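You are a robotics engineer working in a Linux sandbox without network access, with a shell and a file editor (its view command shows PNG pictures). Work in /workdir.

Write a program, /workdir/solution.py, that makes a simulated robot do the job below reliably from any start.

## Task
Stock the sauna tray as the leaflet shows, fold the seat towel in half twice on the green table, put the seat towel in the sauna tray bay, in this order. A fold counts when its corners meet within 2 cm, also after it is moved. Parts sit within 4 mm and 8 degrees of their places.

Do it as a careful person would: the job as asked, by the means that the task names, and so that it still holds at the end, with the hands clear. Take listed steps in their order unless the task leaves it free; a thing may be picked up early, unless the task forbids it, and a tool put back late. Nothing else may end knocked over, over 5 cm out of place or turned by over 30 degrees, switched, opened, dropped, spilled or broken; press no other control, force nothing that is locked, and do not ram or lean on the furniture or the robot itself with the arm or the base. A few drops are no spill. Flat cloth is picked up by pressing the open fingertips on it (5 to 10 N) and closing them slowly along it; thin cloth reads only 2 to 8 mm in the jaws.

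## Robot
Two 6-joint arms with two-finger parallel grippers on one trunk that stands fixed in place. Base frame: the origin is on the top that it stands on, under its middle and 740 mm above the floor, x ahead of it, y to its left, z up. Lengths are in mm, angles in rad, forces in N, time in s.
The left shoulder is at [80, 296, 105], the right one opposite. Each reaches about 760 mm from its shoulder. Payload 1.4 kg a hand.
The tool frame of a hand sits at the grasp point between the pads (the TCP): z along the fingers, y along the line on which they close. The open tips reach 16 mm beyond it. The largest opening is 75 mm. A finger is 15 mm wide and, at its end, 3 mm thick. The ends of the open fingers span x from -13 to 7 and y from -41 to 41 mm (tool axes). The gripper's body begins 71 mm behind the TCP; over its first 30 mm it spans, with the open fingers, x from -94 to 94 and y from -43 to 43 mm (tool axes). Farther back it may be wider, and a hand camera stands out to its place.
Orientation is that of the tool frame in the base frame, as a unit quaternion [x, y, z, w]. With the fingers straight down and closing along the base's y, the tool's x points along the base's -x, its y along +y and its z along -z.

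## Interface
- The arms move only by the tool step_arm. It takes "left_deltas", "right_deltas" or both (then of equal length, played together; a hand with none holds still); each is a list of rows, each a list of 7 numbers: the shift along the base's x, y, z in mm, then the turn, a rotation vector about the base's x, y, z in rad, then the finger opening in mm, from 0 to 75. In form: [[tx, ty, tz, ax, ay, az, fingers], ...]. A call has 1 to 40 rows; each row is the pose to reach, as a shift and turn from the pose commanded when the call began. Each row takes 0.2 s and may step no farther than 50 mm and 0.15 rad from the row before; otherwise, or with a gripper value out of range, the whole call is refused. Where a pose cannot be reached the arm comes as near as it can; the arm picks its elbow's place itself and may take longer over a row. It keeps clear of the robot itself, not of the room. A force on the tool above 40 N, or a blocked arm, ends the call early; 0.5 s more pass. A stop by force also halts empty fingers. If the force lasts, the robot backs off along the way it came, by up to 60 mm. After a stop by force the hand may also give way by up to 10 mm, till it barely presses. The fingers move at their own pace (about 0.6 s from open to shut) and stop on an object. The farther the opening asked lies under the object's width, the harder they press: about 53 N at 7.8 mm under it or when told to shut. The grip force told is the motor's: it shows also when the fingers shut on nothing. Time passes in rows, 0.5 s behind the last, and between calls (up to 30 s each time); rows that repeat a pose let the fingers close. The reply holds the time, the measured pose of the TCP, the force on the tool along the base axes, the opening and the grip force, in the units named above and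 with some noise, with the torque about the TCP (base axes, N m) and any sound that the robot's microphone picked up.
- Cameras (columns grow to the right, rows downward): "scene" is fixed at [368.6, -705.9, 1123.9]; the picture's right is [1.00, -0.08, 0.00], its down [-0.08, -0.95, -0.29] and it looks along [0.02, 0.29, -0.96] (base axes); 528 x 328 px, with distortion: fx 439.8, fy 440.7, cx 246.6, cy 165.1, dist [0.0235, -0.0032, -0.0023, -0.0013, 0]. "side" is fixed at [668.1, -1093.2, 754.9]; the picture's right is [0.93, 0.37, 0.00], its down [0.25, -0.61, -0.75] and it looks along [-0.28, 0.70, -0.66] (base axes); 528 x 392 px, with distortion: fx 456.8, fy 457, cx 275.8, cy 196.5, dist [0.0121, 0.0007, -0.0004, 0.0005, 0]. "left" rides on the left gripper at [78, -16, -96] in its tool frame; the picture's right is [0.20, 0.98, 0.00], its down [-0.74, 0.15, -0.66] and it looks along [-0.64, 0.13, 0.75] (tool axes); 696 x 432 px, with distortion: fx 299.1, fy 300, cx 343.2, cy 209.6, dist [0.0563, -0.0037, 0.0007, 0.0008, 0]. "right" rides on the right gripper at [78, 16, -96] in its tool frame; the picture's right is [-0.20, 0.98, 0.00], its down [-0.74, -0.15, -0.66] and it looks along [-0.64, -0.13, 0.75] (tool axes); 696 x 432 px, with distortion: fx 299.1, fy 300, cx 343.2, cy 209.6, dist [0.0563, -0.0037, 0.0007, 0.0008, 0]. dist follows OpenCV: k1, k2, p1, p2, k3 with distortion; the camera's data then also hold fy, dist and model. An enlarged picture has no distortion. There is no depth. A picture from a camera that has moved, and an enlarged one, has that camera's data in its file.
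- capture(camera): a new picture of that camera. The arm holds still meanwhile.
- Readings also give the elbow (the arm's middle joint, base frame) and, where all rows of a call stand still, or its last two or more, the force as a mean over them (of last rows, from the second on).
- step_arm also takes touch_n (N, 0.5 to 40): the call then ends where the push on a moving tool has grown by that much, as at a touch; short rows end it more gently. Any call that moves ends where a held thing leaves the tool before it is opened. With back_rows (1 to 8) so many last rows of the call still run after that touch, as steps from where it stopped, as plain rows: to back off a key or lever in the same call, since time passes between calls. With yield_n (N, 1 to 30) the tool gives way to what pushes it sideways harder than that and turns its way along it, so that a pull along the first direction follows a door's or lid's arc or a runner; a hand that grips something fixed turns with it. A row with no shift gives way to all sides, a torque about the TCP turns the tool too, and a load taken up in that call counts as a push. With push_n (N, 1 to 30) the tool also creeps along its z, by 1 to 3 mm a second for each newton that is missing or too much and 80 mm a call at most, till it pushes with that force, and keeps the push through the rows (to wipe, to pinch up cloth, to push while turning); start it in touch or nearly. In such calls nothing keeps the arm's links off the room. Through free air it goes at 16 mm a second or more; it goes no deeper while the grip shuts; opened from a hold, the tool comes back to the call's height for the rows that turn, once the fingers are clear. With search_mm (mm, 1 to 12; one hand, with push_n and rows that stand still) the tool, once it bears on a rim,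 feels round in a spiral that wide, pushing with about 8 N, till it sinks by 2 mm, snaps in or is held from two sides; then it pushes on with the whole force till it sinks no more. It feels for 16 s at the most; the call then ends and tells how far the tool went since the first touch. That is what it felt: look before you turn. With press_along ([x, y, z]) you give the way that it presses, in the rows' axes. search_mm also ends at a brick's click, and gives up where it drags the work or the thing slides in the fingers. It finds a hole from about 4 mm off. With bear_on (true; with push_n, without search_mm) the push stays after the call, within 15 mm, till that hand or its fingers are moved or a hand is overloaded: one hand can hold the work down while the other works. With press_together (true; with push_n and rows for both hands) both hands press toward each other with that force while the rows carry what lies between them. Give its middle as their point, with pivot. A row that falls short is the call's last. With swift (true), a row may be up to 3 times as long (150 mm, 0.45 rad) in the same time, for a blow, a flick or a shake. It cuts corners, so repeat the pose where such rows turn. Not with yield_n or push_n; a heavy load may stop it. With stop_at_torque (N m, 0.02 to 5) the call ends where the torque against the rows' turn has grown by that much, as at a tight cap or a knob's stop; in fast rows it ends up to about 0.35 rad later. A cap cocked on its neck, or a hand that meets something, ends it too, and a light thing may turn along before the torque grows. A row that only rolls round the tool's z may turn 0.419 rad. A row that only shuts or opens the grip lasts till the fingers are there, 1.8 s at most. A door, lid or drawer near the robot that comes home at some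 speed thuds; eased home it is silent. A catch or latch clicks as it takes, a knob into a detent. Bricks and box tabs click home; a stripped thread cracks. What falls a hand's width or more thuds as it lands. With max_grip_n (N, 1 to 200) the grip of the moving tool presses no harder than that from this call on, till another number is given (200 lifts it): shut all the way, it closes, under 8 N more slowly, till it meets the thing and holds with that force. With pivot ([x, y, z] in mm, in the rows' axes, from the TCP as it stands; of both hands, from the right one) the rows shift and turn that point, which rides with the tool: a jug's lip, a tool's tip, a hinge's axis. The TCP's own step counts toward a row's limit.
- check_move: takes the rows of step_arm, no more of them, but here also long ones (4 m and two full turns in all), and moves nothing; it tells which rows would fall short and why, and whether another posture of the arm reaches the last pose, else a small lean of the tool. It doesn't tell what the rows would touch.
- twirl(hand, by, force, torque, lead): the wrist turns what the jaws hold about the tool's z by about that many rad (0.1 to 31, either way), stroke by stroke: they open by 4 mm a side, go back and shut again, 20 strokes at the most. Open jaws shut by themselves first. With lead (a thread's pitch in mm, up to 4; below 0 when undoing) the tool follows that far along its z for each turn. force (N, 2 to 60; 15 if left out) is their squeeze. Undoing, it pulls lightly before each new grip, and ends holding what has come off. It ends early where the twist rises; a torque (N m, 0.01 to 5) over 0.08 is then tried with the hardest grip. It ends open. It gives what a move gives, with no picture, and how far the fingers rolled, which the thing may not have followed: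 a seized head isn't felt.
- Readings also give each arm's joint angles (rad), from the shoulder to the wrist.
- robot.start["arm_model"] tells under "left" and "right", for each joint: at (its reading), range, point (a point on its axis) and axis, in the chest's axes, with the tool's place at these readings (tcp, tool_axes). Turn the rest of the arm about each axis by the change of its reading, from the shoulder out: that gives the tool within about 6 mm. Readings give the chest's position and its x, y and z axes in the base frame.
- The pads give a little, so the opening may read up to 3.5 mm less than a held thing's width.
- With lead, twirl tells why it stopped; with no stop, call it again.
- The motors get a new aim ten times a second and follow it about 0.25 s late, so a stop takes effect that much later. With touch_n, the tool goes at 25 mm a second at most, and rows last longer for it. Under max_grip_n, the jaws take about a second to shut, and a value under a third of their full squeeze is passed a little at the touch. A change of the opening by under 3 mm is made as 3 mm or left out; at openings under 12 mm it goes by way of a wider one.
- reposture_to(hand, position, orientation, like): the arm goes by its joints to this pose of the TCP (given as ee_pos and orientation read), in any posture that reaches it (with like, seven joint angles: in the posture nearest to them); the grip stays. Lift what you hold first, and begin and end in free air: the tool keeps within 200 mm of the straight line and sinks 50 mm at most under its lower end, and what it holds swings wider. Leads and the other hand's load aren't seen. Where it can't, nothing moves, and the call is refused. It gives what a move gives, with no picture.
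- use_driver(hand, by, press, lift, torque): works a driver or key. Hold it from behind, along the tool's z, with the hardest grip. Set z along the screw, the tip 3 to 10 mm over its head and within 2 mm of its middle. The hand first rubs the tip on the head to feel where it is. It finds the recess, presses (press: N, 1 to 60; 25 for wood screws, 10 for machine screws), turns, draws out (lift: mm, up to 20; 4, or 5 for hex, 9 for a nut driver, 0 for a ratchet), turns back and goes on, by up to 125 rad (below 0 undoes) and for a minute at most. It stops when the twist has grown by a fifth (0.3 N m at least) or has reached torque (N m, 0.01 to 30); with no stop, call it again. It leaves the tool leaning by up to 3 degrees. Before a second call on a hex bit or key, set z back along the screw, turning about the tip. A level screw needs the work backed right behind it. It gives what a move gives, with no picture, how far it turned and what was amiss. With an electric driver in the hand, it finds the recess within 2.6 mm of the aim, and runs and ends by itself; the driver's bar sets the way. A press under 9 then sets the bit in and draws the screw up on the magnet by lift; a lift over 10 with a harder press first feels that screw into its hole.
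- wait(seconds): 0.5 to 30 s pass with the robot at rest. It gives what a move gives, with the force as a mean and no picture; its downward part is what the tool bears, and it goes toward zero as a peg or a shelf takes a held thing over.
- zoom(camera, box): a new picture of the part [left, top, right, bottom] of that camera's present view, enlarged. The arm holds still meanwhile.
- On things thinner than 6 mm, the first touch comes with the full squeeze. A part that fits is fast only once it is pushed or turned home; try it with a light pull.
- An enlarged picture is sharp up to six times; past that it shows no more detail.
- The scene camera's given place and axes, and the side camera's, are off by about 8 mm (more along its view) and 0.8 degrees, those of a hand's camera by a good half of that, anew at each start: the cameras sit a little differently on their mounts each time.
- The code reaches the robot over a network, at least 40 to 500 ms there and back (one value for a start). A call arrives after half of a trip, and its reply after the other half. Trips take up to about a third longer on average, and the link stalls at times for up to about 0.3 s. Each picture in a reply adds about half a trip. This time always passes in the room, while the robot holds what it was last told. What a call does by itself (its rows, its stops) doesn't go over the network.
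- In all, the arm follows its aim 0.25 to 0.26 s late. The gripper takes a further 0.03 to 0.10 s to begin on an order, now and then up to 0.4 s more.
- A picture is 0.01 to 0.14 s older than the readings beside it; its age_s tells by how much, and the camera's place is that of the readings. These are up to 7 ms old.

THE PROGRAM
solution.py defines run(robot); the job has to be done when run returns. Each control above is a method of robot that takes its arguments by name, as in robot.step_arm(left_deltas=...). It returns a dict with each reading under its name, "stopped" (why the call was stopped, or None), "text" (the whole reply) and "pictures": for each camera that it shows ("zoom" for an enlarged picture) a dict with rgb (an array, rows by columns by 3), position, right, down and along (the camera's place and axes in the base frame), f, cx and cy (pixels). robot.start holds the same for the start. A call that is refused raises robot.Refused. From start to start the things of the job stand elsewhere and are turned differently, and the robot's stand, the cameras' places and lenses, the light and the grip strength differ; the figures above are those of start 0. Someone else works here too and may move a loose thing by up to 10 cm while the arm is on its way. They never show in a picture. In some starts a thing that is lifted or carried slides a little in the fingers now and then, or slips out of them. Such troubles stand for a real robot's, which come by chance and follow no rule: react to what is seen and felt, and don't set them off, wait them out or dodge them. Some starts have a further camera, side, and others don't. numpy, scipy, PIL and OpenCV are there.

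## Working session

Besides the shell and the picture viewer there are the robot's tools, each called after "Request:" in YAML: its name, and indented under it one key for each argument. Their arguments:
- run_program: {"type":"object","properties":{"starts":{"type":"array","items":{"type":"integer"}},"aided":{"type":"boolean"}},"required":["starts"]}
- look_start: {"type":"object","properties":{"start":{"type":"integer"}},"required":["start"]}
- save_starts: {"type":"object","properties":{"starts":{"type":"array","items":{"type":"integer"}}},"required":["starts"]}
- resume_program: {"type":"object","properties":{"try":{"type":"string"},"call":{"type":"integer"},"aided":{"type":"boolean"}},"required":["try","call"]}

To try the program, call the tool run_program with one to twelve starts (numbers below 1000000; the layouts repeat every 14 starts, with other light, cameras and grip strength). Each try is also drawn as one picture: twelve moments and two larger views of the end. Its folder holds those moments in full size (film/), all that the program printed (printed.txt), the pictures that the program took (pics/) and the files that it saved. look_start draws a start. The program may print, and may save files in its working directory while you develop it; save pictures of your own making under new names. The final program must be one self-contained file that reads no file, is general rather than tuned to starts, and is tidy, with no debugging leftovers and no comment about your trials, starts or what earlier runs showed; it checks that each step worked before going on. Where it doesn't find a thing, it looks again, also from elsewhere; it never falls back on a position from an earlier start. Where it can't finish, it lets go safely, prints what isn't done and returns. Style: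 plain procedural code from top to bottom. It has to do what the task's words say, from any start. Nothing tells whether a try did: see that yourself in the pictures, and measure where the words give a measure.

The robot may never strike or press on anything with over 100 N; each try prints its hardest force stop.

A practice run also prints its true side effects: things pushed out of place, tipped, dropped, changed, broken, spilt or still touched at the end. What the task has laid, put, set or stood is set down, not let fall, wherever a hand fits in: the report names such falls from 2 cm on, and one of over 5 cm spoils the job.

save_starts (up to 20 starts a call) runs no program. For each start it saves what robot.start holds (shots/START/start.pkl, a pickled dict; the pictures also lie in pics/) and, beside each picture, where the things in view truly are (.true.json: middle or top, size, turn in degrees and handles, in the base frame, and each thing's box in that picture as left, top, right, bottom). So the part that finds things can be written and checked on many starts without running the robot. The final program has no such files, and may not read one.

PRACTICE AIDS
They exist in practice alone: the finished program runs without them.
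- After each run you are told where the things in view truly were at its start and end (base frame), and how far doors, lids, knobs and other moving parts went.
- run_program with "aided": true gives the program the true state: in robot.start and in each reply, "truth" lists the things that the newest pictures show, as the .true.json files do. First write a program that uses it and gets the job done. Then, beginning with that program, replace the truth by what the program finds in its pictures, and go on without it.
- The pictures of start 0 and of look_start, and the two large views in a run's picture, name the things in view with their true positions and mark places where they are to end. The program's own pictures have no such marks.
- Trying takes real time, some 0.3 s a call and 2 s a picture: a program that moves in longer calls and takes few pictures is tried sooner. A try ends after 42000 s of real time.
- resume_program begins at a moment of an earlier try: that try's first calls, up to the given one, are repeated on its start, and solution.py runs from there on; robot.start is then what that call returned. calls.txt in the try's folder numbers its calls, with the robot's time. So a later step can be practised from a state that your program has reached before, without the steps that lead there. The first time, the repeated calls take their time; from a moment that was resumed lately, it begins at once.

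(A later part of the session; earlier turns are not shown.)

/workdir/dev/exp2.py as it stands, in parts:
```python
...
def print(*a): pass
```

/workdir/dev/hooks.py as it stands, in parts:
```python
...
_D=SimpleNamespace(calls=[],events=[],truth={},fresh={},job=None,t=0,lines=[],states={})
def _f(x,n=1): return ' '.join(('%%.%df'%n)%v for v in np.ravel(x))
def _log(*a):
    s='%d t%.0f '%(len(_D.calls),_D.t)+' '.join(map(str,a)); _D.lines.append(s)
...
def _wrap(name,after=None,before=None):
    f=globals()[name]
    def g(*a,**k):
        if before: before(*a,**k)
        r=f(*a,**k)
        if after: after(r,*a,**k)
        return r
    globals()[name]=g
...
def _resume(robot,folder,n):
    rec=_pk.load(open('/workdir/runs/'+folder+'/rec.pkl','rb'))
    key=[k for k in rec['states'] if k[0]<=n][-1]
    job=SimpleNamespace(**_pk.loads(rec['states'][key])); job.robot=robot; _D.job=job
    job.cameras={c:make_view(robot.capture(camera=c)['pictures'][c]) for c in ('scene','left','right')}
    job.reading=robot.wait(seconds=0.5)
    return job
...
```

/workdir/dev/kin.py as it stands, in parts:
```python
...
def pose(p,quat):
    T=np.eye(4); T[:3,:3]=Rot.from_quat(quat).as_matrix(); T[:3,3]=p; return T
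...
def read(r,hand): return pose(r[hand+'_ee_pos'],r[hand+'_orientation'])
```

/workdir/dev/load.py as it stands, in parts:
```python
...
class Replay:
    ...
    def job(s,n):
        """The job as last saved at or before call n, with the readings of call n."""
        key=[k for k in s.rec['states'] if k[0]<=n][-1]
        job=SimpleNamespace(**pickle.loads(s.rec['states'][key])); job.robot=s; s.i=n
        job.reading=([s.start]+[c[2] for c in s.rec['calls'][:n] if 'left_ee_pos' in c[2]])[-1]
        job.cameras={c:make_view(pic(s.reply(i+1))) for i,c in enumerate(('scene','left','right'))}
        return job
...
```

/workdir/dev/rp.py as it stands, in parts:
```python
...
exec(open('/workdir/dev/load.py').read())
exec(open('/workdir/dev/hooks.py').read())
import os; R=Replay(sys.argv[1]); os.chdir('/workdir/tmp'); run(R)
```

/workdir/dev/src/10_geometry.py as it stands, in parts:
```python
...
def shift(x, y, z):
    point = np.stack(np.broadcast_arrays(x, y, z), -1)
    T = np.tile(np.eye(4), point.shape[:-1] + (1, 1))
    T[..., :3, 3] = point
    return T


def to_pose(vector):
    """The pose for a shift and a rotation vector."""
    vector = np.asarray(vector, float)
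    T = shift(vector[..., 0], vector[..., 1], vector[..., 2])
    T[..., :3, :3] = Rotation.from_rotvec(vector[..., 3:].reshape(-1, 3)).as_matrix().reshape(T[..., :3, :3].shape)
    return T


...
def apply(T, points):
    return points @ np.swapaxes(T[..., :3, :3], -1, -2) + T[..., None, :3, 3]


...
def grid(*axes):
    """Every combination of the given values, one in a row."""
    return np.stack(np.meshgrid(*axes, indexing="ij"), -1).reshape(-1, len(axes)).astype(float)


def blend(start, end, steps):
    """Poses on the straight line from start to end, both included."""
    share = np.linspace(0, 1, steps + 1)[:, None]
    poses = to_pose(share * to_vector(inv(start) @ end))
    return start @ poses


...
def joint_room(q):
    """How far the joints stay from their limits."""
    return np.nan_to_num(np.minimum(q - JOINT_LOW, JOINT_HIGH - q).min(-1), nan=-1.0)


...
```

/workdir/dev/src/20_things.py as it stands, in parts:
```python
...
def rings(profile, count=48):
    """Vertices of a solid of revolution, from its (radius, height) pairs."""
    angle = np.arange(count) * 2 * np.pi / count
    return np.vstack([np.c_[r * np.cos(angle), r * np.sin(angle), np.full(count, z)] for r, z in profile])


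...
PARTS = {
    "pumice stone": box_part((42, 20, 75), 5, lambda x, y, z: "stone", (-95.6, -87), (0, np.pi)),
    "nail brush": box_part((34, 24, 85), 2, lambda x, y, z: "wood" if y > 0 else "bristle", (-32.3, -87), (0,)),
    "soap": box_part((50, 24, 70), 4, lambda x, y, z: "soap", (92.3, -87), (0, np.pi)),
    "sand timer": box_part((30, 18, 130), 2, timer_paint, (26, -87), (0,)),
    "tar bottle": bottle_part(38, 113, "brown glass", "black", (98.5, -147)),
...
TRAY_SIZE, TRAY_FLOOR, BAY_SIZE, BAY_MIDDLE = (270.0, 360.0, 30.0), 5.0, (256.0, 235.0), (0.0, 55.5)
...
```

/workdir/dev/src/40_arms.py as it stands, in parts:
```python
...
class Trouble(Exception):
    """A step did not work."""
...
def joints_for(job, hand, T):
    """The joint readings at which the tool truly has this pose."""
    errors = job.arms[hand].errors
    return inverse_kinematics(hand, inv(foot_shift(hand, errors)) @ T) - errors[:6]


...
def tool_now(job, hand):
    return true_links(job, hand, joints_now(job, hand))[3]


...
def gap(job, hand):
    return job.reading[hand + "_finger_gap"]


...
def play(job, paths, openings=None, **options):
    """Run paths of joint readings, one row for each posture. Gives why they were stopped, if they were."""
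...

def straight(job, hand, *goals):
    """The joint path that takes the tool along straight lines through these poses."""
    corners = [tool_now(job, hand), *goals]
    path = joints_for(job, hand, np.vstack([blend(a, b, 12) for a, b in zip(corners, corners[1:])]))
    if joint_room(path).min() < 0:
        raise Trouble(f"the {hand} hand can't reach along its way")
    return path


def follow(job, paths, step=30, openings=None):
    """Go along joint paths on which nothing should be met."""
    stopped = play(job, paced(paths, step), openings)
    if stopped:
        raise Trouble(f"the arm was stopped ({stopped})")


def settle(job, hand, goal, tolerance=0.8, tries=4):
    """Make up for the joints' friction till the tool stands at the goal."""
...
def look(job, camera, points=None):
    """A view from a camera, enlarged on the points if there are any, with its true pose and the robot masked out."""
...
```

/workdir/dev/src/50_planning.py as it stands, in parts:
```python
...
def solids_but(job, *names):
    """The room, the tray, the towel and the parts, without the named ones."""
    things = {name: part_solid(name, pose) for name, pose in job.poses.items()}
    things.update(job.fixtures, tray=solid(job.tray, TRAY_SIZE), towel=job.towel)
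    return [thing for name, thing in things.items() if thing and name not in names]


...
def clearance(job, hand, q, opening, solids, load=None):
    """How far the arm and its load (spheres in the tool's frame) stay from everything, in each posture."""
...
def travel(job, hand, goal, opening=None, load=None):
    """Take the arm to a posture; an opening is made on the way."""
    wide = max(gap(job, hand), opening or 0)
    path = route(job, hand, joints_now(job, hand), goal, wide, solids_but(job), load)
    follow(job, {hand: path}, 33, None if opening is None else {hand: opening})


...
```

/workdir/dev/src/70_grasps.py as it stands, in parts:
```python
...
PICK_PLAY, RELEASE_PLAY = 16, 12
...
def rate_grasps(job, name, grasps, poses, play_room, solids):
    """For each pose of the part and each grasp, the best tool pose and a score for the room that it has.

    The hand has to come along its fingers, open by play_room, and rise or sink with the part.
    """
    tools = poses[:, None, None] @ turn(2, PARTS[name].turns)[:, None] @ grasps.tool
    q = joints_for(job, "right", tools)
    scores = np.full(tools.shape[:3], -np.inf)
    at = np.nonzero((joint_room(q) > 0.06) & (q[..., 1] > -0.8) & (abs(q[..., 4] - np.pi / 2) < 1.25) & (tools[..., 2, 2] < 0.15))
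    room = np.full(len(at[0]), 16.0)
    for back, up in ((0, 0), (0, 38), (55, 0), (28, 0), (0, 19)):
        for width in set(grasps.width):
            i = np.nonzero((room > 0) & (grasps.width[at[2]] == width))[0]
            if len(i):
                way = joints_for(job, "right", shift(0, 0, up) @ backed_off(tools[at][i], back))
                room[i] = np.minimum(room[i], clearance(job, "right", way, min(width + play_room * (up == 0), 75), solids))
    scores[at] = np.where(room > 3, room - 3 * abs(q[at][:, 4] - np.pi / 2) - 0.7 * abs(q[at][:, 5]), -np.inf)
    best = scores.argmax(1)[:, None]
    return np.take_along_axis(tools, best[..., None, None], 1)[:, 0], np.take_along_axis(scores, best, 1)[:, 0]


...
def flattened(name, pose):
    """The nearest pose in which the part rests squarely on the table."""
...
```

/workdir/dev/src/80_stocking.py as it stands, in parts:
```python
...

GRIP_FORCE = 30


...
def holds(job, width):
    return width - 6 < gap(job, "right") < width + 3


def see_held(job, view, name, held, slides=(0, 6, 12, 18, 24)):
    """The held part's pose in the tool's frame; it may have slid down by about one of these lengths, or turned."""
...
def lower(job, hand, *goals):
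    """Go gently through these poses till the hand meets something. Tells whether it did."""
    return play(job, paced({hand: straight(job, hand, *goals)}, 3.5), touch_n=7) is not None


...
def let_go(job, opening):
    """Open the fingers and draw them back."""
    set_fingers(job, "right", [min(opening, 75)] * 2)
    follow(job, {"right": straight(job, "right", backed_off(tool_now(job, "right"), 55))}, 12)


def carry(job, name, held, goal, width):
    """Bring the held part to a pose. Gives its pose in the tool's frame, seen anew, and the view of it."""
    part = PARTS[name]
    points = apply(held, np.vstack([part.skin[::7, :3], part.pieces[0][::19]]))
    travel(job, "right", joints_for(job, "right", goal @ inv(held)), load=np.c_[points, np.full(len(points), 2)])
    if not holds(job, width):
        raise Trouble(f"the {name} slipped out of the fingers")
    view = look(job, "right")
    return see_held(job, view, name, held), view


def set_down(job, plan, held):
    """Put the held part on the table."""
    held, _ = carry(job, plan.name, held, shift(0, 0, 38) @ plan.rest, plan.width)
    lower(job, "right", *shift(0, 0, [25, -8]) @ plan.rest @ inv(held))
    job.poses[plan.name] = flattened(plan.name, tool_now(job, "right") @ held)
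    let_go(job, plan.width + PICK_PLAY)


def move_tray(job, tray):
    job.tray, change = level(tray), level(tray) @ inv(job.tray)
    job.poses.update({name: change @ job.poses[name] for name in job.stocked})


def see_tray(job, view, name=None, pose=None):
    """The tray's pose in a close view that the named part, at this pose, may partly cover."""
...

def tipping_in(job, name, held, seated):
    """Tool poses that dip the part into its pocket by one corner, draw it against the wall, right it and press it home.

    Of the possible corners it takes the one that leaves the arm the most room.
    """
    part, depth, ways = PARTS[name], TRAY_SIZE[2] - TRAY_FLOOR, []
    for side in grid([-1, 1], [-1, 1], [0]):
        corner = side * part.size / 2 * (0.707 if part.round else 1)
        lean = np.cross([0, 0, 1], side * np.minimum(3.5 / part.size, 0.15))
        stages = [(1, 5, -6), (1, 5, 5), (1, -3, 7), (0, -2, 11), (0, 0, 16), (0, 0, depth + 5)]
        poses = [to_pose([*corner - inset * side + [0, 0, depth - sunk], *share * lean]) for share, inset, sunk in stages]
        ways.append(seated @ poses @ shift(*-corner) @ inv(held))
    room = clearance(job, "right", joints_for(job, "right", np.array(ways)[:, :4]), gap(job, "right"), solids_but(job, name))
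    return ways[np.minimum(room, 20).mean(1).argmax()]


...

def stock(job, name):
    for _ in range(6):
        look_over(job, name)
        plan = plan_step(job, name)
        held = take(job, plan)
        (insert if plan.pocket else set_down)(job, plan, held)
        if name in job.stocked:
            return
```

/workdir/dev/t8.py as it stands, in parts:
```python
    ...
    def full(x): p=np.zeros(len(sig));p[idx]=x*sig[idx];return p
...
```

```bash
cd /workdir; cat dev/hooks.py dev/x1.py dev/load.py dev/ov.py dev/crop.py dev/build.sh
```

```text
# ================= dev hooks
import pickle as _pk, time as _tm, traceback as _tb, functools as _ft
_NAMES={'pumice stone':'pumice stone','nail brush':'nail brush','soap':'tar soap bar','sand timer':'sauna sand timer','tar bottle':'tar shampoo bottle','birch bottle':'birch scent bottle','honey bottle':'sauna honey bottle','lotion bottle':'lotion bottle'}
_D=SimpleNamespace(calls=[],events=[],truth={},fresh={},job=None,t=0,lines=[],states={})
def _f(x,n=1): return ' '.join(('%%.%df'%n)%v for v in np.ravel(x))
def _log(*a):
    s='%d t%.0f '%(len(_D.calls),_D.t)+' '.join(map(str,a)); _D.lines.append(s)
class _Robot:
    def __init__(s,robot): s.robot=robot; s.start=robot.start; s.Refused=robot.Refused
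    def __getattr__(s,name):
        def call(**kw):
            r=getattr(s.robot,name)(**kw)
            keep={k:v for k,v in r.items() if k!='pictures'}
            keep['pictures']={c:{k:v for k,v in p.items() if k!='rgb'} for c,p in (r.get('pictures') or {}).items()}
            _D.calls.append((name,kw,keep)); _D.t=r.get('t',_D.t)
            if r.get('truth') is not None and r.get('pictures'):
                _D.fresh={t['name']:t for t in r['truth']}; _D.truth.update(_D.fresh)
            if name=='step_arm':
                opts={k:v for k,v in kw.items() if 'deltas' not in k and k!='press_along'}
                for h in SIDE:
                    if h+'_deltas' in kw:
                        _log('  step',h[0],len(kw[h+'_deltas']),'d',_f(kw[h+'_deltas'][-1][:3]),'at',_f(r[h+'_ee_pos'],0),'F',_f(r[h+'_force'],0),'gap',r[h+'_finger_gap'],r[h+'_grasp_force'],opts or '',(r['stopped'] or '')[:90])
            return r
        return call
def _name(thing): return 'tray' if thing is TRAY else 'leaflet' if thing is LEAFLET else [n for n,p in PARTS.items() if p is thing][0]
def _wrap(name,after=None,before=None):
    f=globals()[name]
    def g(*a,**k):
        if before: before(*a,**k)
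        r=f(*a,**k)
        if after: after(r,*a,**k)
        return r
    globals()[name]=g
def _after_look(v,job,camera,points=None): v.call=len(_D.calls); v.camera=camera; _D.events.append(('look',v.call,camera,v.pose.copy(),v.scale,np.packbits(v.hidden)))
def _after_locate(r,view,thing,expected,doubt):
    n=_name(thing); t=_D.fresh.get(_NAMES.get(n,'sauna tray' if n=='tray' else '')); err=''
    if t: err='err '+_f(middle_of(thing,r.pose)-t['centre'])
    d=to_vector(inv(expected)@r.pose)
    _D.events.append(('locate',view.call,n,expected,doubt,r,np.packbits(view.hidden),view.floor))
    _log('  locate',view.call,view.camera,n,'col %.2f share %.2f'%(r.colour,r.share),'moved',_f(d[:3]),'|',_f(np.degrees(d[3:])),err)
_wrap('look',_after_look); _wrap('locate',_after_locate)
def _after_fit(r,job,hand,s,spread): _log(' fit',hand,r[1],len(s),_f(np.degrees(job.arms[hand].errors[:6])),'|',_f(job.arms[hand].errors[6:12]),'tray',_f(r[0][:2,3]))
_wrap('fit_arm',_after_fit)
def _after_plan(p,job,name):
    G=p.grasp; _log('PLAN',p.name,'pocket' if p.pocket else 'relay','%.0f t%d h%d w%d'%(p.score,np.degrees(np.arctan2(-G[2,0],-G[2,2])),G[2,3],p.width))
_wrap('plan_step',_after_plan)
def _after_tray(r,job,view,name=None,pose=None):
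    _D.events.append(('tray',view.call,r))
    if name: _log(' tray',_f((r-job.tray)[:3,3]),'foot',_f((inv(r@shift(*PARTS[name].pocket,30))@pose)[:3,3]),'tilt',_f(np.degrees(to_vector(inv(r)@pose)[3:])))
_wrap('see_tray',_after_tray)
def _after_held(r,job,view,name,held,slides=None):
    pose=tool_now(job,'right')@r; t=_D.fresh.get(_NAMES[name]); d=to_vector(r@inv(held))
    _D.events.append(('locate',view.call,name,tool_now(job,'right')@held,None,SimpleNamespace(pose=pose)))
    _log('  held',view.call,name,'moved',_f(d[:3]),'|',_f(np.degrees(d[3:])),'err',_f(middle_of(PARTS[name],pose)-t['centre']) if t else '')
_wrap('see_held',_after_held)
def _snap(label):
    def f(job,*a,**k):
        _log(label.upper(),*[x for x in a if isinstance(x,str)])
        _D.states[len(_D.calls),label]=_pk.dumps({k:v for k,v in vars(job).items() if k not in('robot','cameras','reading')})
    return f
for _n in ('survey','calibrate','stock','look_over','take','set_down','insert','let_go','find_parts'): _wrap(_n,before=_snap(_n))
_wrap('begin',lambda job,robot: setattr(_D,'job',job))
def _resume(robot,folder,n):
    rec=_pk.load(open('/workdir/runs/'+folder+'/rec.pkl','rb'))
    key=[k for k in rec['states'] if k[0]<=n][-1]
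    job=SimpleNamespace(**_pk.loads(rec['states'][key])); job.robot=robot; _D.job=job
    job.cameras={c:make_view(robot.capture(camera=c)['pictures'][c]) for c in ('scene','left','right')}
    job.reading=robot.wait(seconds=0.5)
    return job
_run=globals().get('_main',run)
def run(robot):
    t0=_tm.process_time()
    try: _run(_Robot(robot))
    except Exception:
        _log('CRASH',' < '.join(l.strip().replace('File "solution.py", line ','') for l in _tb.format_exc().split('\n')[::-1] if l and (', line' in l or l[0]!=' ') and ' in g' not in l)); print(_tb.format_exc().strip().split('\n')[-1])
    _log('END cpu %.0f'%(_tm.process_time()-t0),_D.job.stocked); print(_D.lines[-1])
    open('log.txt','w').write('\n'.join(_D.lines)+'\n')
    _pk.dump({'start':{k:v for k,v in robot.start.items() if k!='pictures'},'calls':_D.calls,'events':_D.events,'states':_D.states},open('rec.pkl','wb'))

def _way(name,held,seated,side,stages):
    part=PARTS[name]; side=np.array([*side,0.]); side=inv(seated)[:3,:3]@job_tray[:3,:3]@side; side=np.round(side)
    corner = side * part.size / 2
    lean = np.cross([0, 0, 1], side * np.minimum(3.5 / part.size, 0.15))
    poses = [to_pose([*corner - inset * side + [0, 0, 25 - sunk], *share * lean]) for share, inset, sunk in stages]
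    return seated @ poses @ shift(*-corner) @ inv(held)
def _main(robot):
    global job_tray
    job=_resume(robot,'012_start4',57); name='pumice stone'; job_tray=job.tray
    plan=plan_step(job,name); held=take(job,plan)
    seat=inv(job.tray)@plan.rest
    _,view=carry(job,name,held,job.tray@shift(0,0,38)@seat,plan.width)
    for how in ('pos','push','plain'):
      for off in [(0,0),(2,0),(-2,0),(0,2),(0,-2),(2.5,2.5),(-2.5,-2.5)] if how!='plain' else [(0,0),(1,0),(1,-1),(0,-1),(2,0),(0,0),(1,0)]:
        view=look(job,'right'); h=see_held(job,view,name,held,(0,)); tray=see_tray(job,view,name,tool_now(job,'right')@h)
        seated=tray@shift(*off,0)@seat; t0=_D.t; mid=''
        rel=lambda: _f((inv(tray@shift(*PARTS[name].pocket,5))@tool_now(job,'right')@h)[:3,3])
        if how=='pos':
            way=_way(name,h,seated,(-1,-1),[(1,3,-6),(1,3,3),(1,-5,4),(0,-5,6),(0,-3,14),(0,0,29)])
            follow(job,{'right':straight(job,'right',way[0])},8)
            stop=play(job,paced({'right':straight(job,'right',*way[1:])},4),touch_n=18)
        elif how=='push':
            way=_way(name,h,seated,(-1,-1),[(1,3,-6),(1,3,-1),(1,-5,-1),(0,-5,-1),(0,-3,-1)])
            follow(job,{'right':straight(job,'right',way[0],way[1])},8)
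            path=paced({'right':straight(job,'right',*way[2:])},4)['right']
            stop=play(job,{'right':np.vstack([np.tile(joints_now(job,'right'),(3,1)),path])},push_n=3,press_along=[0,0,-1]); mid=rel()
            stop=lower(job,'right',shift(0,0,-4)@seated@inv(h)) and 'touch'
        else:
            follow(job,{'right':straight(job,'right',shift(0,0,32)@seated@inv(h))},8)
            follow(job,{'right':straight(job,'right',shift(0,0,28)@seated@inv(h))},8); mid=rel()
            stop=lower(job,'right',shift(0,0,-4)@seated@inv(h)) and 'touch'
        print(how,off,mid,'end',rel(),'%.0fs'%(_D.t-t0),'F',_f(job.reading['right_force'],0),(stop or '')[:17])
        follow(job,{'right':straight(job,'right',shift(0,0,20)@tool_now(job,'right'),tray@shift(0,0,38)@seat@inv(h))[:13 if float(rel().split()[2])>15 else 99]},8)
import glob,pickle,sys,json,time
sys.path.insert(0,'/workdir/dev')
for _f in sorted(glob.glob('/workdir/dev/src/*.py')): exec(compile(open(_f).read(),_f,'exec'))
from mont import mont
np.set_printoptions(precision=2,suppress=True,linewidth=170)
NAMES={'pumice stone':'pumice stone','nail brush':'nail brush','soap':'tar soap bar','sand timer':'sauna sand timer','tar bottle':'tar shampoo bottle','birch bottle':'birch scent bottle','honey bottle':'sauna honey bottle','lotion bottle':'lotion bottle'}
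TRUE_TRAY=shift(502,-502,0)@turn(2,-np.pi/4)
def true_pose(t):
    return shift(*t['centre'])@turn(2,np.radians(t['yaw']))@turn(0,-np.radians(t['tilt']))@shift(0,0,-t['size'][2]/2)
def bgr(v): return np.clip(v.rgb[:,:,::-1],0,255).astype(np.uint8).copy()
def dots(im,u,c=(0,0,255),r=1):
    for p in np.reshape(u,(-1,2)):
        if abs(p).max()<5000: cv2.circle(im,(int(p[0]*16),int(p[1]*16)),r*12,c,-1,cv2.LINE_AA,4)
def pic(r): return list(r['pictures'].values())[0]
DATA=sorted(glob.glob('/workdir/runs/009_*/log.pkl'))
def truth_job(s):
    S=pickle.load(open(f'/workdir/shots/{s}/start.pkl','rb'));tr={}
    for f in glob.glob(f'/workdir/shots/{s}/**/*.true.json',recursive=True):
        d=json.load(open(f));tr.update({t['name']:t for t in (d if isinstance(d,list) else d['things'])})
    job=SimpleNamespace(reading=S,arms={},poses={},fixtures={},tray=TRUE_TRAY,rng=np.random.default_rng(0),truth=tr)
    for h in SIDE: job.arms[h]=SimpleNamespace(errors=np.zeros(15),mount=inv(links(h,joints_now(job,h))[3])@make_view(S['pictures'][h]).pose,opening=75.)
    job.fixtures['trunk']=solid(np.eye(4),(110,110,2000),55)
    job.fixtures['wall']=solid(shift(332,332,-100)@turn(2,-np.pi/4)@shift(0,200,0),(4000,400,2000))
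    lf=tr.get('leaflet',{'centre':[730,-230],'yaw':-45});job.leaflet=shift(*lf['centre'][:2],0)@turn(2,np.radians(lf['yaw']))@shift(0,-96.5,0)@turn(0,LEAFLET_LEAN)
    job.fixtures['leaflet']=solid(job.leaflet@shift(0,40,-30),LEAFLET.size+[0,80,30])
    job.stocked=[];job.towel=solid(shift(*tr['seat towel']['centre'][:2],0),(190,190,55),95)
    job.table=apply(shift(375,-191,0)@turn(2,-np.pi/4),np.array([[-640,-340,0],[640,-340,0],[640,340,0],[-640,340,0.]]))[:,:2]
    for n in PARTS:
        if NAMES[n] in tr: job.poses[n]=true_pose(tr[NAMES[n]])
    return job
class Replay:
    """Gives the recorded replies of a try in order."""
    class Refused(Exception): pass
    def __init__(s,folder,at=0):
        s.folder='/workdir/runs/'+folder; s.rec=pickle.load(open(s.folder+'/rec.pkl','rb')); s.start=s.rec['start']; s.i=at
        s.files={int(f.split('/')[-1].split('_')[0]):f for f in glob.glob(s.folder+'/pics/*.png')}
        mine=[i+1 for i,c in enumerate(s.rec['calls']) if c[2]['pictures']]
        s.file=dict(zip(mine,[s.files[k] for k in sorted(s.files) if k>0][-len(mine):]))
        s.looks={e[1]:e for e in s.rec['events'] if e[0]=='look'}
    def reply(s,n):
        r=dict(s.rec['calls'][n-1][2]); r['pictures']={c:dict(p,rgb=cv2.imread(s.file[n])[:,:,::-1]) for c,p in r['pictures'].items()}
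        return r
    def __getattr__(s,name):
        def call(**kw):
            s.i+=1
            if s.i>len(s.rec['calls']) or s.rec['calls'][s.i-1][0]!=name: raise EOFError((s.i,name))
            return s.reply(s.i)
        return call
    def view(s,n):
        v=make_view(pic(s.reply(n))); e=s.looks[n]; v.pose=e[3]; v.scale=e[4]; v.call=n; v.camera=e[2]
        v.hidden=np.unpackbits(e[5])[:v.hidden.size].reshape(v.hidden.shape); return v
    def truth(s,n): return {t['name']:t for t in s.rec['calls'][n-1][2].get('truth') or []}
    def job(s,n):
        """The job as last saved at or before call n, with the readings of call n."""
        key=[k for k in s.rec['states'] if k[0]<=n][-1]
        job=SimpleNamespace(**pickle.loads(s.rec['states'][key])); job.robot=s; s.i=n
        job.reading=([s.start]+[c[2] for c in s.rec['calls'][:n] if 'left_ee_pos' in c[2]])[-1]
        job.cameras={c:make_view(pic(s.reply(i+1))) for i,c in enumerate(('scene','left','right'))}
        return job
    def overlay(s,n):
        v=s.view(n); im=bgr(v)
        for e in s.rec['events']:
            if e[0]=='locate' and e[1]==n:
                th={'tray':TRAY,'leaflet':LEAFLET,**PARTS}[e[2]]
                dots(im,project(v,apply(e[3],outline(v,th,e[3])[::3,:3])),(255,255,0))
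                dots(im,project(v,apply(e[5].pose,outline(v,th,e[5].pose)[:,:3])),(0,0,255))
            if e[0]=='tray' and e[1]==n: dots(im,project(v,apply(e[2],TRAY.edges[:,:3])),(0,255,0))
        cv2.drawContours(im,cv2.findContours(v.hidden,cv2.RETR_LIST,cv2.CHAIN_APPROX_NONE)[0],-1,(255,0,255),1)
        return im
def draw_solids(im,v,job):
    for t in solids_but(job):
        P=project(v,apply(inv(t.inverse),grid([-1,1],[-1,1],[-1,1])*np.minimum(t.half,[900,900,3000])))
        if t.half[2]>500: P=project(v,apply(inv(t.inverse),grid([-1,1],[-1,1],[0,1])*[min(t.half[0],600),t.half[1],100]-[0,0,inv(t.inverse)[2,3]]))
        cv2.polylines(im,[cv2.convexHull(np.int32(np.clip(P,-3000,3000)))],True,(0,255,255),1)
    cv2.polylines(im,[np.int32(project(v,np.c_[job.table,np.zeros(len(job.table))]))],True,(255,128,0),1)
    return im
# ov.py run cols width n n n ...
exec(open('/workdir/dev/load.py').read())
R=Replay(sys.argv[1]);ns=list(map(int,sys.argv[4:]))
mont([R.overlay(n) for n in ns],int(sys.argv[2]),int(sys.argv[3]),'/workdir/tmp/m.png',ns)
# crop.py run n n n : enlarged crops round the foot of the held part
exec(open('/workdir/dev/load.py').read())
R=Replay(sys.argv[1]);ims=[]
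for n in map(int,sys.argv[2:]):
    v=R.view(n);e=[e for e in R.rec['events'] if e[0]=='locate' and e[1]==n][-1];th=PARTS[e[2]];K=5
    im=cv2.resize(bgr(v),None,fx=K,fy=K,interpolation=cv2.INTER_CUBIC);im=np.uint8(255*(im/255)**0.7)
    dots(im,project(v,apply(e[5].pose,outline(v,th,e[5].pose)[:,:3]))*K+K/2-.5,(0,0,255),2)
    for t in R.rec['events']:
        if t[0]=='tray' and t[1]==n: dots(im,project(v,apply(t[2],TRAY.edges[:,:3]))*K+K/2-.5,(0,255,0),2)
    c=np.int32(project(v,e[5].pose[None,:3,3])[0]*K);c=np.maximum(c,[260,330]);ims.append(im[c[1]-330:c[1]+330,c[0]-260:c[0]+260])
mont(ims,len(ims),min(520,1600//len(ims)),'/workdir/tmp/m.png',sys.argv[2:])
#!/bin/sh
# build.sh [extra files]: sources + hooks -> solution.py
cd /workdir; cat dev/src/*.py "$@" dev/hooks.py > solution.py; python -c "import ast;ast.parse(open('solution.py').read())"
```

```bash
cd /workdir
python - <<'EOF'
import re
p='/workdir/dev/src/80_stocking.py'
s=open(p).read()
a=s.index('def tipping_in'); b=s.index('def stock(job, name)')
new='''def tipped(part, side, stages):
    """Poses of a part over its seat as it leans towards a corner.

    A stage gives the share of the lean, how far the corner is inside the walls, and how far under the rim.
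    """
    lean = np.cross([0, 0, 1], side * (0.22 if part.round else np.minimum(4.5 / part.size, 0.17)))
    corner = side * part.size / 2
    poses = [to_pose([*corner - inset * side + [0, 0, POCKET_DEPTH - sunk], *share * lean]) for share, inset, sunk in stages]
    return poses @ shift(*-corner)


def roomiest_sides(job, name, held, seated):
    """The corners towards which the part can lean over its pocket, those with the most room first."""
    part = PARTS[name]
    sides = rings([(1, 0)], 8) if part.round else grid([-1, 1], [-1, 1], [0])
    tools = np.array([seated @ tipped(part, side, [(1, 4, -6), (1, -4, 4)]) @ inv(held) for side in sides])
    top = apply(held, part.pieces[0][part.pieces[0][:, 2] > 40])
    room = clearance(job, "right", joints_for(job, "right", tools), gap(job, "right"), solids_but(job, name), np.c_[top, 0 * top[:, 0]])
    room = room.min(1)
    return sides[np.argsort(-room)][:(room > min(room.max() - 1, 6)).sum()]


def tip_in(job, name, held, seat, side):
    """Dip the part into its pocket by a corner, draw it against the walls, right it and lower it.

    Gives the part's pose in the tool's frame, with its height as felt on the rim, and how far it went in.
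    """
    part = PARTS[name]
    above, dipped = tipped(part, side, [(1, 4, -6), (1, 4, 16)])
    seated = job.tray @ seat
    if not lower(job, "right", seated @ above @ inv(held)):
        view = look(job, "right")
        held = see_held(job, view, name, held, (0,))
        seated = see_tray(job, view, name, tool_now(job, "right") @ held) @ seat
        settle(job, "right", seated @ above @ inv(held), 1.5, 1)
        lower(job, "right", seated @ dipped @ inv(held))
    tool = tool_now(job, "right")
    sunk = POCKET_DEPTH - apply(inv(seated) @ tool @ held, side[None] * part.size / 2)[0, 2]
    held = inv(tool) @ shift(0, 0, sunk - 3.5) @ tool @ held
    stages = [(1, 1, 3), (1, -2, 3), (1, -5, 3.5), *np.linspace((0.8, -5, 4), (0, -5, 6), 6), (0, -4, 8), (0, -2, 9), (0, -1, 9)]
    play(job, {"right": reachable(job, "right", seated @ tipped(part, side, stages) @ inv(held))}, touch_n=22)
    for _ in range(2):
        tool = tool_now(job, "right")
        height = (inv(seated) @ tool @ held)[2, 3]
        if height > 3:
            lower(job, "right", shift(0, 0, -height - 8) @ tool)
        height = (inv(seated) @ tool_now(job, "right") @ held)[2, 3]
        if height > POCKET_DEPTH - 8:
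            break
    return held, POCKET_DEPTH - height


def insert(job, plan, held):
    """Stand the held part in its pocket."""
    name, seat = plan.name, inv(job.tray) @ plan.rest
    held, view = carry(job, name, held, job.tray @ shift(0, 0, POCKET_DEPTH) @ seat, plan.width)
    move_tray(job, see_tray(job, view, name, tool_now(job, "right") @ held))
    sides = roomiest_sides(job, name, held, job.tray @ seat)
    for attempt in range(5):
        held, depth = tip_in(job, name, held, seat, sides[attempt % len(sides)])
        if depth > POCKET_DEPTH - 7:
            job.poses[name] = job.tray @ seat
            job.stocked.append(name)
            let_go(job, plan.width + RELEASE_PLAY)
            return
        follow(job, {"right": straight(job, "right", shift(0, 0, depth + 10) @ tool_now(job, "right"))}, 8)
    raise Trouble(f"the {name} does not go into its pocket")


'''
s=s[:a]+new+s[b:]
s=s.replace('GRIP_FORCE = 30\n','GRIP_FORCE = 35\nPOCKET_DEPTH = TRAY_SIZE[2] - TRAY_FLOOR\n')
a=s.index('def carry'); b=s.index('def move_tray')
s=s[:a]+'''def carry(job, name, held, goal, width):
    """Bring the held part over a pose. Gives its pose in the tool's frame, seen anew, and the view of it."""
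    part = PARTS[name]
    points = apply(held, np.vstack([part.skin[::7, :3], part.pieces[0][::19]]))
    load = np.c_[points, np.full(len(points), 2)]
    postures = joints_for(job, "right", shift(0, 0, np.array([30, 24, 18, 12])) @ goal @ inv(held))
    room = clearance(job, "right", postures, width, solids_but(job), load)
    travel(job, "right", postures[(room > room.max() - 2).argmax()], load=load)
    if not holds(job, width):
        raise Trouble(f"the {name} slipped out of the fingers")
    view = look(job, "right")
    return see_held(job, view, name, held), view


def set_down(job, plan, held):
    """Put the held part on the table."""
    held, _ = carry(job, plan.name, held, shift(0, 0, 10) @ plan.rest, plan.width)
    lower(job, "right", *shift(0, 0, [20, -12]) @ plan.rest @ inv(held))
    job.poses[plan.name] = flattened(plan.name, tool_now(job, "right") @ held)
    let_go(job, plan.width + PICK_PLAY)


'''+s[b:]
open(p,'w').write(s)

p='/workdir/dev/src/40_arms.py'
s=open(p).read()
a=s.index('def straight'); b=s.index('def follow')
s=s[:a]+'''def reachable(job, hand, poses):
    """The joint path through these tool poses."""
    path = joints_for(job, hand, poses)
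    if (joint_room(path + [0, 0, 0.15, 0, 0, 0]).min() < 0) & (joint_room(path).min() < 0):
        raise Trouble(f"the {hand} hand can't reach along its way")
    return path


def straight(job, hand, *goals):
    """The joint path that takes the tool along straight lines through these poses."""
    corners = [tool_now(job, hand), *goals]
    return reachable(job, hand, np.vstack([blend(a, b, 12) for a, b in zip(corners, corners[1:])]))


'''+s[b:]
s=s.replace("if (joint_room(path + [0, 0, 0.15, 0, 0, 0]).min() < 0) & (joint_room(path).min() < 0):","if np.maximum(joint_room(path), joint_room(path + [0, 0, 0.2, 0, 0, 0])).min() < -0.02:")
open(p,'w').write(s)

p='/workdir/dev/src/70_grasps.py'
s=open(p).read()
s=s.replace("""    scores[at] = np.where(room > 3, room - 3 * abs(q[at][:, 4] - np.pi / 2) - 0.7 * abs(q[at][:, 5]), -np.inf)
""","""    strain = 3 * abs(q[at][:, 4] - np.pi / 2) + 0.7 * abs(q[at][:, 5])
    strain += 4 * (joint_room(joints_for(job, "right", shift(0, 0, 65) @ tools[at])) < 0)
    scores[at] = np.where(room > 3, room - strain, -np.inf)
""")
open(p,'w').write(s)

p='/workdir/dev/hooks.py'
s=open(p).read()
s=s.replace("def _snap(label):","""def _after_tip(r,job,name,held,seat,side):
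    _log('TIP',name,_f(side[:2]),'depth %.1f'%r[1],'dz %.1f'%((tool_now(job,'right')@r[0]-tool_now(job,'right')@held)[2,3]),'foot',_f((inv(job.tray@seat)@tool_now(job,'right')@r[0])[:3,3]))
_wrap('tip_in',_after_tip)
def _snap(label):""")
s=s.replace("_log('END cpu %.0f'%(_tm.process_time()-t0),_D.job.stocked); print(_D.lines[-1])","_log('END cpu %.0f'%(_tm.process_time()-t0),len(_D.job.stocked)); print(_D.lines[-1])")
open(p,'w').write(s)
EOF
dev/build.sh; echo ok
```

```text
ok
```

Request:
run_program:
  starts: [4,0,1]
  aided: true

```text
start 4: the program ran to its end; ended at 546 s after 323 calls; force stops 0; side effects: none; picture: runs/016_start4/film.png
truly, at the start (base frame, mm): tar shampoo bottle middle [276.0, -354.0, 57.0], turned 41.0 degrees; lotion bottle middle [181.0, -398.0, 52.0], turned 44.0 degrees; birch scent bottle middle [251.0, -510.0, 49.0], turned -149.0 degrees; sauna honey bottle middle [205.0, -336.0, 40.0], turned -26.0 degrees; tar soap bar middle [345.0, -394.0, 35.0], turned 67.0 degrees; sauna sand timer middle [434.0, -319.0, 9.0], turned -55.0 degrees; nail brush middle [361.0, -245.0, 43.0], turned -32.0 degrees; pumice stone middle [414.0, -196.0, 38.0], turned -63.0 degrees; seat towel middle [245.0, -123.0, 20.0], its own corners [[211.0, -122.0, 3.0], [119.0, -150.0, 8.0], [253.0, -246.0, 3.0], [328.0, 33.0, 3.0]], 31% lying open; green table top [375.0, -191.0, 0.0], turned -45.0 degrees; sauna tray bay top [541.0, -463.0, 5.0], turned -45.0 degrees; sauna tray middle [502.0, -502.0, 15.0], turned -45.0 degrees; leaflet middle [789.0, -281.0, 133.0], turned -49.0 degrees
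truly, at the end (base frame, mm): tar shampoo bottle middle [467.0, -677.0, 63.0], turned 54.0 degrees; lotion bottle middle [331.0, -538.0, 58.0], turned 73.0 degrees; birch scent bottle middle [422.0, -628.0, 55.0], turned 90.0 degrees; sauna honey bottle middle [375.0, -585.0, 46.0], turned 138.0 degrees; tar soap bar middle [505.0, -629.0, 41.0], turned 135.0 degrees; sauna sand timer middle [459.0, -581.0, 71.0], turned -45.0 degrees; nail brush middle [418.0, -542.0, 49.0], turned -45.0 degrees; pumice stone middle [373.0, -496.0, 44.0], turned -45.0 degrees; seat towel middle [245.0, -123.0, 20.0], its own corners [[211.0, -122.0, 3.0], [119.0, -150.0, 8.0], [253.0, -246.0, 3.0], [328.0, 33.0, 3.0]], 31% lying open; sauna tray bay top [541.0, -463.0, 5.0], turned -45.0 degrees; sauna tray middle [502.0, -502.0, 15.0], turned -45.0 degrees
323 t546 END cpu 50 8

start 0: the program ran to its end; ended at 263 s after 168 calls; force stops 0; side effects: none; picture: runs/016_start0/film.png
truly, at the start (base frame, mm): tar shampoo bottle middle [446.0, -172.0, 57.0], turned 150.0 degrees; lotion bottle middle [362.0, -381.0, 52.0], turned -80.0 degrees; birch scent bottle middle [277.0, -473.0, 49.0], turned 8.0 degrees; sauna honey bottle middle [161.0, -324.0, 40.0], turned -136.0 degrees; tar soap bar middle [194.0, -393.0, 35.0], turned -39.0 degrees; sauna sand timer middle [464.0, -266.0, 9.0], turned -49.0 degrees; nail brush middle [276.0, -357.0, 43.0], turned 11.0 degrees; pumice stone middle [342.0, -276.0, 38.0], turned -110.0 degrees; seat towel middle [214.0, -137.0, 21.0], its own corners [[191.0, -116.0, 3.0], [102.0, -80.0, 6.0], [129.0, -212.0, 8.0], [345.0, -72.0, 3.0]], 27% lying open; green table top [375.0, -191.0, 0.0], turned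 -45.0 degrees; sauna tray bay top [541.0, -463.0, 5.0], turned -45.0 degrees; sauna tray middle [502.0, -502.0, 15.0], turned -45.0 degrees
truly, at the end (base frame, mm): tar shampoo bottle middle [446.0, -172.0, 57.0], turned 150.0 degrees; lotion bottle middle [362.0, -381.0, 52.0], turned -80.0 degrees; birch scent bottle middle [277.0, -473.0, 49.0], turned 8.0 degrees; sauna honey bottle middle [161.0, -324.0, 40.0], turned -136.0 degrees; tar soap bar middle [505.0, -628.0, 41.0], turned -45.0 degrees; sauna sand timer middle [-78.0, -96.0, 65.0], turned 58.0 degrees; nail brush middle [437.0, -560.0, 47.0], turned 41.0 degrees; pumice stone middle [373.0, -495.0, 44.0], turned 135.0 degrees; seat towel middle [214.0, -137.0, 21.0], its own corners [[191.0, -116.0, 3.0], [102.0, -80.0, 6.0], [129.0, -212.0, 8.0], [345.0, -72.0, 3.0]], 27% lying open; green table top [375.0, -191.0, 0.0], turned -45.0 degrees; sauna tray bay top [541.0, -463.0, 5.0], turned -45.0 degrees
<run_path>.Trouble: the sand timer is no longer where it was
168 t262 END cpu 30 3

start 1: the program ran to its end; ended at 327 s after 219 calls; force stops 0; side effects: none; picture: runs/016_start1/film.png
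truly, at the start (base frame, mm): tar shampoo bottle middle [466.0, -176.0, 57.0], turned 115.0 degrees; lotion bottle middle [417.0, -241.0, 52.0], turned -8.0 degrees; birch scent bottle middle [280.0, -426.0, 49.0], turned 175.0 degrees; sauna honey bottle middle [140.0, -359.0, 40.0], turned -57.0 degrees; tar soap bar middle [357.0, -401.0, 35.0], turned -115.0 degrees; sauna sand timer middle [437.0, -313.0, 9.0], turned -37.0 degrees; nail brush middle [351.0, -314.0, 43.0], turned 159.0 degrees; pumice stone middle [233.0, -380.0, 38.0], turned -74.0 degrees; seat towel middle [233.0, -166.0, 21.0], its own corners [[197.0, -155.0, 3.0], [108.0, -168.0, 4.0], [208.0, -282.0, 5.0], [326.0, -29.0, 3.0]], 29% lying open; green table top [375.0, -191.0, 0.0], turned -45.0 degrees; sauna tray bay top [541.0, -463.0, 5.0], turned -45.0 degrees; sauna tray middle [502.0, -502.0, 15.0], turned -45.0 degrees
truly, at the end (base frame, mm): tar shampoo bottle middle [485.0, -214.0, 57.0], turned 111.0 degrees; lotion bottle middle [417.0, -241.0, 52.0], turned -8.0 degrees; birch scent bottle middle [280.0, -426.0, 49.0], turned 175.0 degrees; sauna honey bottle middle [140.0, -359.0, 40.0], turned -57.0 degrees; tar soap bar middle [506.0, -628.0, 41.0], turned 135.0 degrees; sauna sand timer middle [458.0, -582.0, 71.0], turned -45.0 degrees; nail brush middle [417.0, -541.0, 49.0], turned -45.0 degrees; pumice stone middle [373.0, -497.0, 44.0], turned -44.0 degrees; seat towel middle [233.0, -166.0, 21.0], its own corners [[197.0, -155.0, 3.0], [108.0, -168.0, 4.0], [208.0, -282.0, 5.0], [326.0, -29.0, 3.0]], 29% lying open; green table top [375.0, -191.0, 0.0], turned -45.0 degrees; sauna tray bay top [541.0, -463.0, 5.0], turned -45.0 degrees; leaflet middle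 [750.0, -287.0, 133.0], turned -41.0 degrees; sauna tray middle [502.0, -502.0, 15.0], turned -45.0 degrees
<run_path>.Trouble: the arm was stopped (stopped in row 5 (right hand): the held thing left the tool; the commanded pose is now the measured one)
219 t327 END cpu 42 4
```

```bash
cd /workdir; for s in 4 0 1; do echo == $s; grep -E "TIP|PLAN|CRASH|SET_DOWN|FIND_PARTS|held" runs/016_start$s/log.txt | grep -v "step" | cut -c1-130 | grep -vE "held.*moved -?0\.. -?0\.. -?0\.. " ; done
```

```text
== 4
9 t10 FIND_PARTS scene
57 t74 PLAN pumice stone pocket 15 t0 h59 w20
72 t101 TIP pumice stone 1.0 -1.0 depth 25.8 dz 0.5 foot 0.3 0.2 0.8
76 t107 PLAN nail brush pocket 15 t6 h61 w24
92 t138 TIP nail brush -1.0 -1.0 depth 23.4 dz 1.8 foot 2.1 -1.8 3.6
96 t143 PLAN soap pocket 8 t30 h62 w24
103 t155   held 103 soap moved -2.3 0.4 -0.9 | -0.0 -0.1 -0.0 err 1.2 -5.1 0.6
111 t173 TIP soap 1.0 -1.0 depth 23.7 dz -0.1 foot 1.0 -2.2 3.4
115 t179 PLAN sand timer relay 6 t90 h42 w30
122 t189 SET_DOWN
130 t206 PLAN sand timer relay 9 t54 h66 w30
137 t216   held 137 sand timer moved 3.0 0.2 -1.2 | 0.0 -5.5 -0.0 err 2.2 -4.5 4.2
137 t216 SET_DOWN
140 t227   held 140 sand timer moved -1.6 -0.2 -3.3 | 0.1 3.7 -0.1 err -1.4 -4.4 5.4
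146 t238 PLAN sand timer relay 14 t0 h90 w18
154 t253 SET_DOWN
161 t268 PLAN sand timer pocket 15 t24 h90 w18
177 t299 TIP sand timer -1.0 1.0 depth 23.3 dz 0.9 foot 0.2 1.5 4.5
181 t305 PLAN tar bottle pocket 14 t36 h73 w38
188 t317   held 188 tar bottle moved -1.4 -0.2 -0.0 | 0.1 -0.1 -0.1 err 2.0 -5.2 0.1
197 t337 TIP tar bottle -0.0 -1.0 depth 14.6 dz 10.5 foot 0.8 -1.1 13.8
200 t343   held 200 tar bottle moved 0.9 -2.0 0.4 | 0.0 0.0 -0.0 err 0.2 -6.5 12.5
205 t352 TIP tar bottle -0.7 -0.7 depth 19.2 dz -5.1 foot 0.9 -2.8 8.9
209 t358 PLAN birch bottle pocket 14 t-11 h66 w29
227 t394 TIP birch bottle 0.7 -0.7 depth 15.0 dz 9.9 foot 1.2 2.1 13.0
235 t409 TIP birch bottle 1.0 0.0 depth 22.9 dz -7.9 foot 0.1 -1.1 3.4
240 t418 FIND_PARTS right
254 t430 FIND_PARTS scene
265 t438 PLAN honey bottle pocket 7 t-5 h48 w41
283 t476 TIP honey bottle 0.7 -0.7 depth 19.3 dz 8.4 foot -0.1 -0.4 7.8
287 t482 PLAN lotion bottle pocket 16 t0 h71 w34
304 t511 TIP lotion bottle -0.7 -0.7 depth 14.2 dz 11.1 foot 3.0 -1.2 12.6
307 t518   held 307 lotion bottle moved 3.3 -1.5 9.5 | 0.1 -1.4 0.0 err 0.0 -3.5 2.9
312 t527 TIP lotion bottle -0.0 -1.0 depth 10.9 dz 1.9 foot 0.8 0.4 15.5
316 t534   held 316 lotion bottle moved 0.7 -1.7 -0.4 | 0.1 0.1 0.0 err -0.2 -1.0 13.0
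321 t543 TIP lotion bottle -1.0 0.0 depth 19.0 dz -7.6 foot 0.2 0.0 7.5
== 0
8 t7 FIND_PARTS scene
54 t61 PLAN pumice stone pocket 15 t0 h59 w20
71 t94 TIP pumice stone -1.0 -1.0 depth 23.8 dz 2.6 foot 0.2 1.1 2.6
75 t99 PLAN nail brush pocket 15 t12 h69 w24
82 t109   held 82 nail brush moved 3.5 0.2 0.7 | -0.1 -4.4 0.0 err 0.3 0.3 -0.9
92 t131 TIP nail brush -1.0 -1.0 depth 21.1 dz -1.7 foot 26.9 0.9 6.0
96 t136 PLAN soap relay 10 t-5 h62 w24
103 t146 SET_DOWN
110 t158 PLAN soap pocket 8 t30 h62 w24
123 t178   held 123 soap moved 4.0 0.1 0.8 | -0.1 -5.8 0.1 err 4.2 -0.5 1.3
128 t190 TIP soap -1.0 1.0 depth 18.8 dz 4.3 foot 4.2 -0.7 9.4
132 t196 PLAN sand timer relay 6 t90 h90 w30
141 t210 SET_DOWN
150 t230 PLAN sand timer relay 9 t60 h66 w30
159 t241   held 159 sand timer moved 3.2 -0.1 11.5 | 0.0 -2.6 -0.1 err 0.7 -1.8 5.9
159 t241 SET_DOWN
161 t246   held 161 sand timer moved -2.3 -0.1 -2.4 | 0.1 4.7 -0.1 err -0.2 -0.8 8.9
166 t257 PLAN sand timer pocket 14 t30 h90 w18
168 t262 CRASH <run_path>.Trouble: the sand timer is no longer where it was < 1296, in take < 1430, in stock < 1451, in run < 1529
== 1
8 t7 FIND_PARTS scene
57 t60 FIND_PARTS right
63 t60 PLAN pumice stone pocket 14 t24 h67 w20
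79 t88 TIP pumice stone 1.0 -1.0 depth 23.5 dz 1.8 foot 2.5 -1.1 2.5
83 t94 PLAN nail brush relay 14 t0 h61 w24
91 t103 SET_DOWN
99 t121 PLAN nail brush pocket 15 t12 h61 w24
117 t154 TIP nail brush -1.0 -1.0 depth 22.9 dz 1.8 foot 1.0 0.1 3.9
121 t159 PLAN soap pocket 3 t30 h62 w24
137 t189 TIP soap -1.0 1.0 depth 22.8 dz 1.4 foot 0.9 -1.7 5.4
141 t194 PLAN sand timer relay 3 t102 h26 w30
150 t206 SET_DOWN
158 t220 PLAN sand timer relay 7 t-89 h90 w30
167 t234   held 167 sand timer moved -1.0 -0.9 -0.4 | 0.0 0.1 0.0 err 0.8 2.2 2.0
167 t234 SET_DOWN
174 t246 PLAN sand timer relay 10 t-41 h90 w30
182 t256   held 182 sand timer moved 0.7 -1.2 -0.7 | -0.1 -0.0 -0.1 err 0.1 5.3 2.9
182 t256 SET_DOWN
190 t272 PLAN sand timer pocket 10 t24 h82 w18
197 t282   held 197 sand timer moved -1.0 -0.4 -0.2 | -0.0 -0.1 0.0 err 1.0 5.2 2.6
200 t290   held 200 sand timer moved 2.2 -0.1 -1.4 | -0.1 -1.0 0.1 err 0.3 2.6 4.5
207 t307 TIP sand timer -1.0 -1.0 depth 25.2 dz -4.0 foot -0.6 -2.5 2.3
211 t314 PLAN tar bottle pocket 13 t36 h65 w38
218 t324   held 218 tar bottle moved -1.1 -0.9 0.4 | 0.1 -0.1 -0.1 err 1.8 3.9 0.0
219 t327 CRASH <run_path>.Trouble: the arm was stopped (stopped in row 5 (right hand): the held thing left the tool; the commanded
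```

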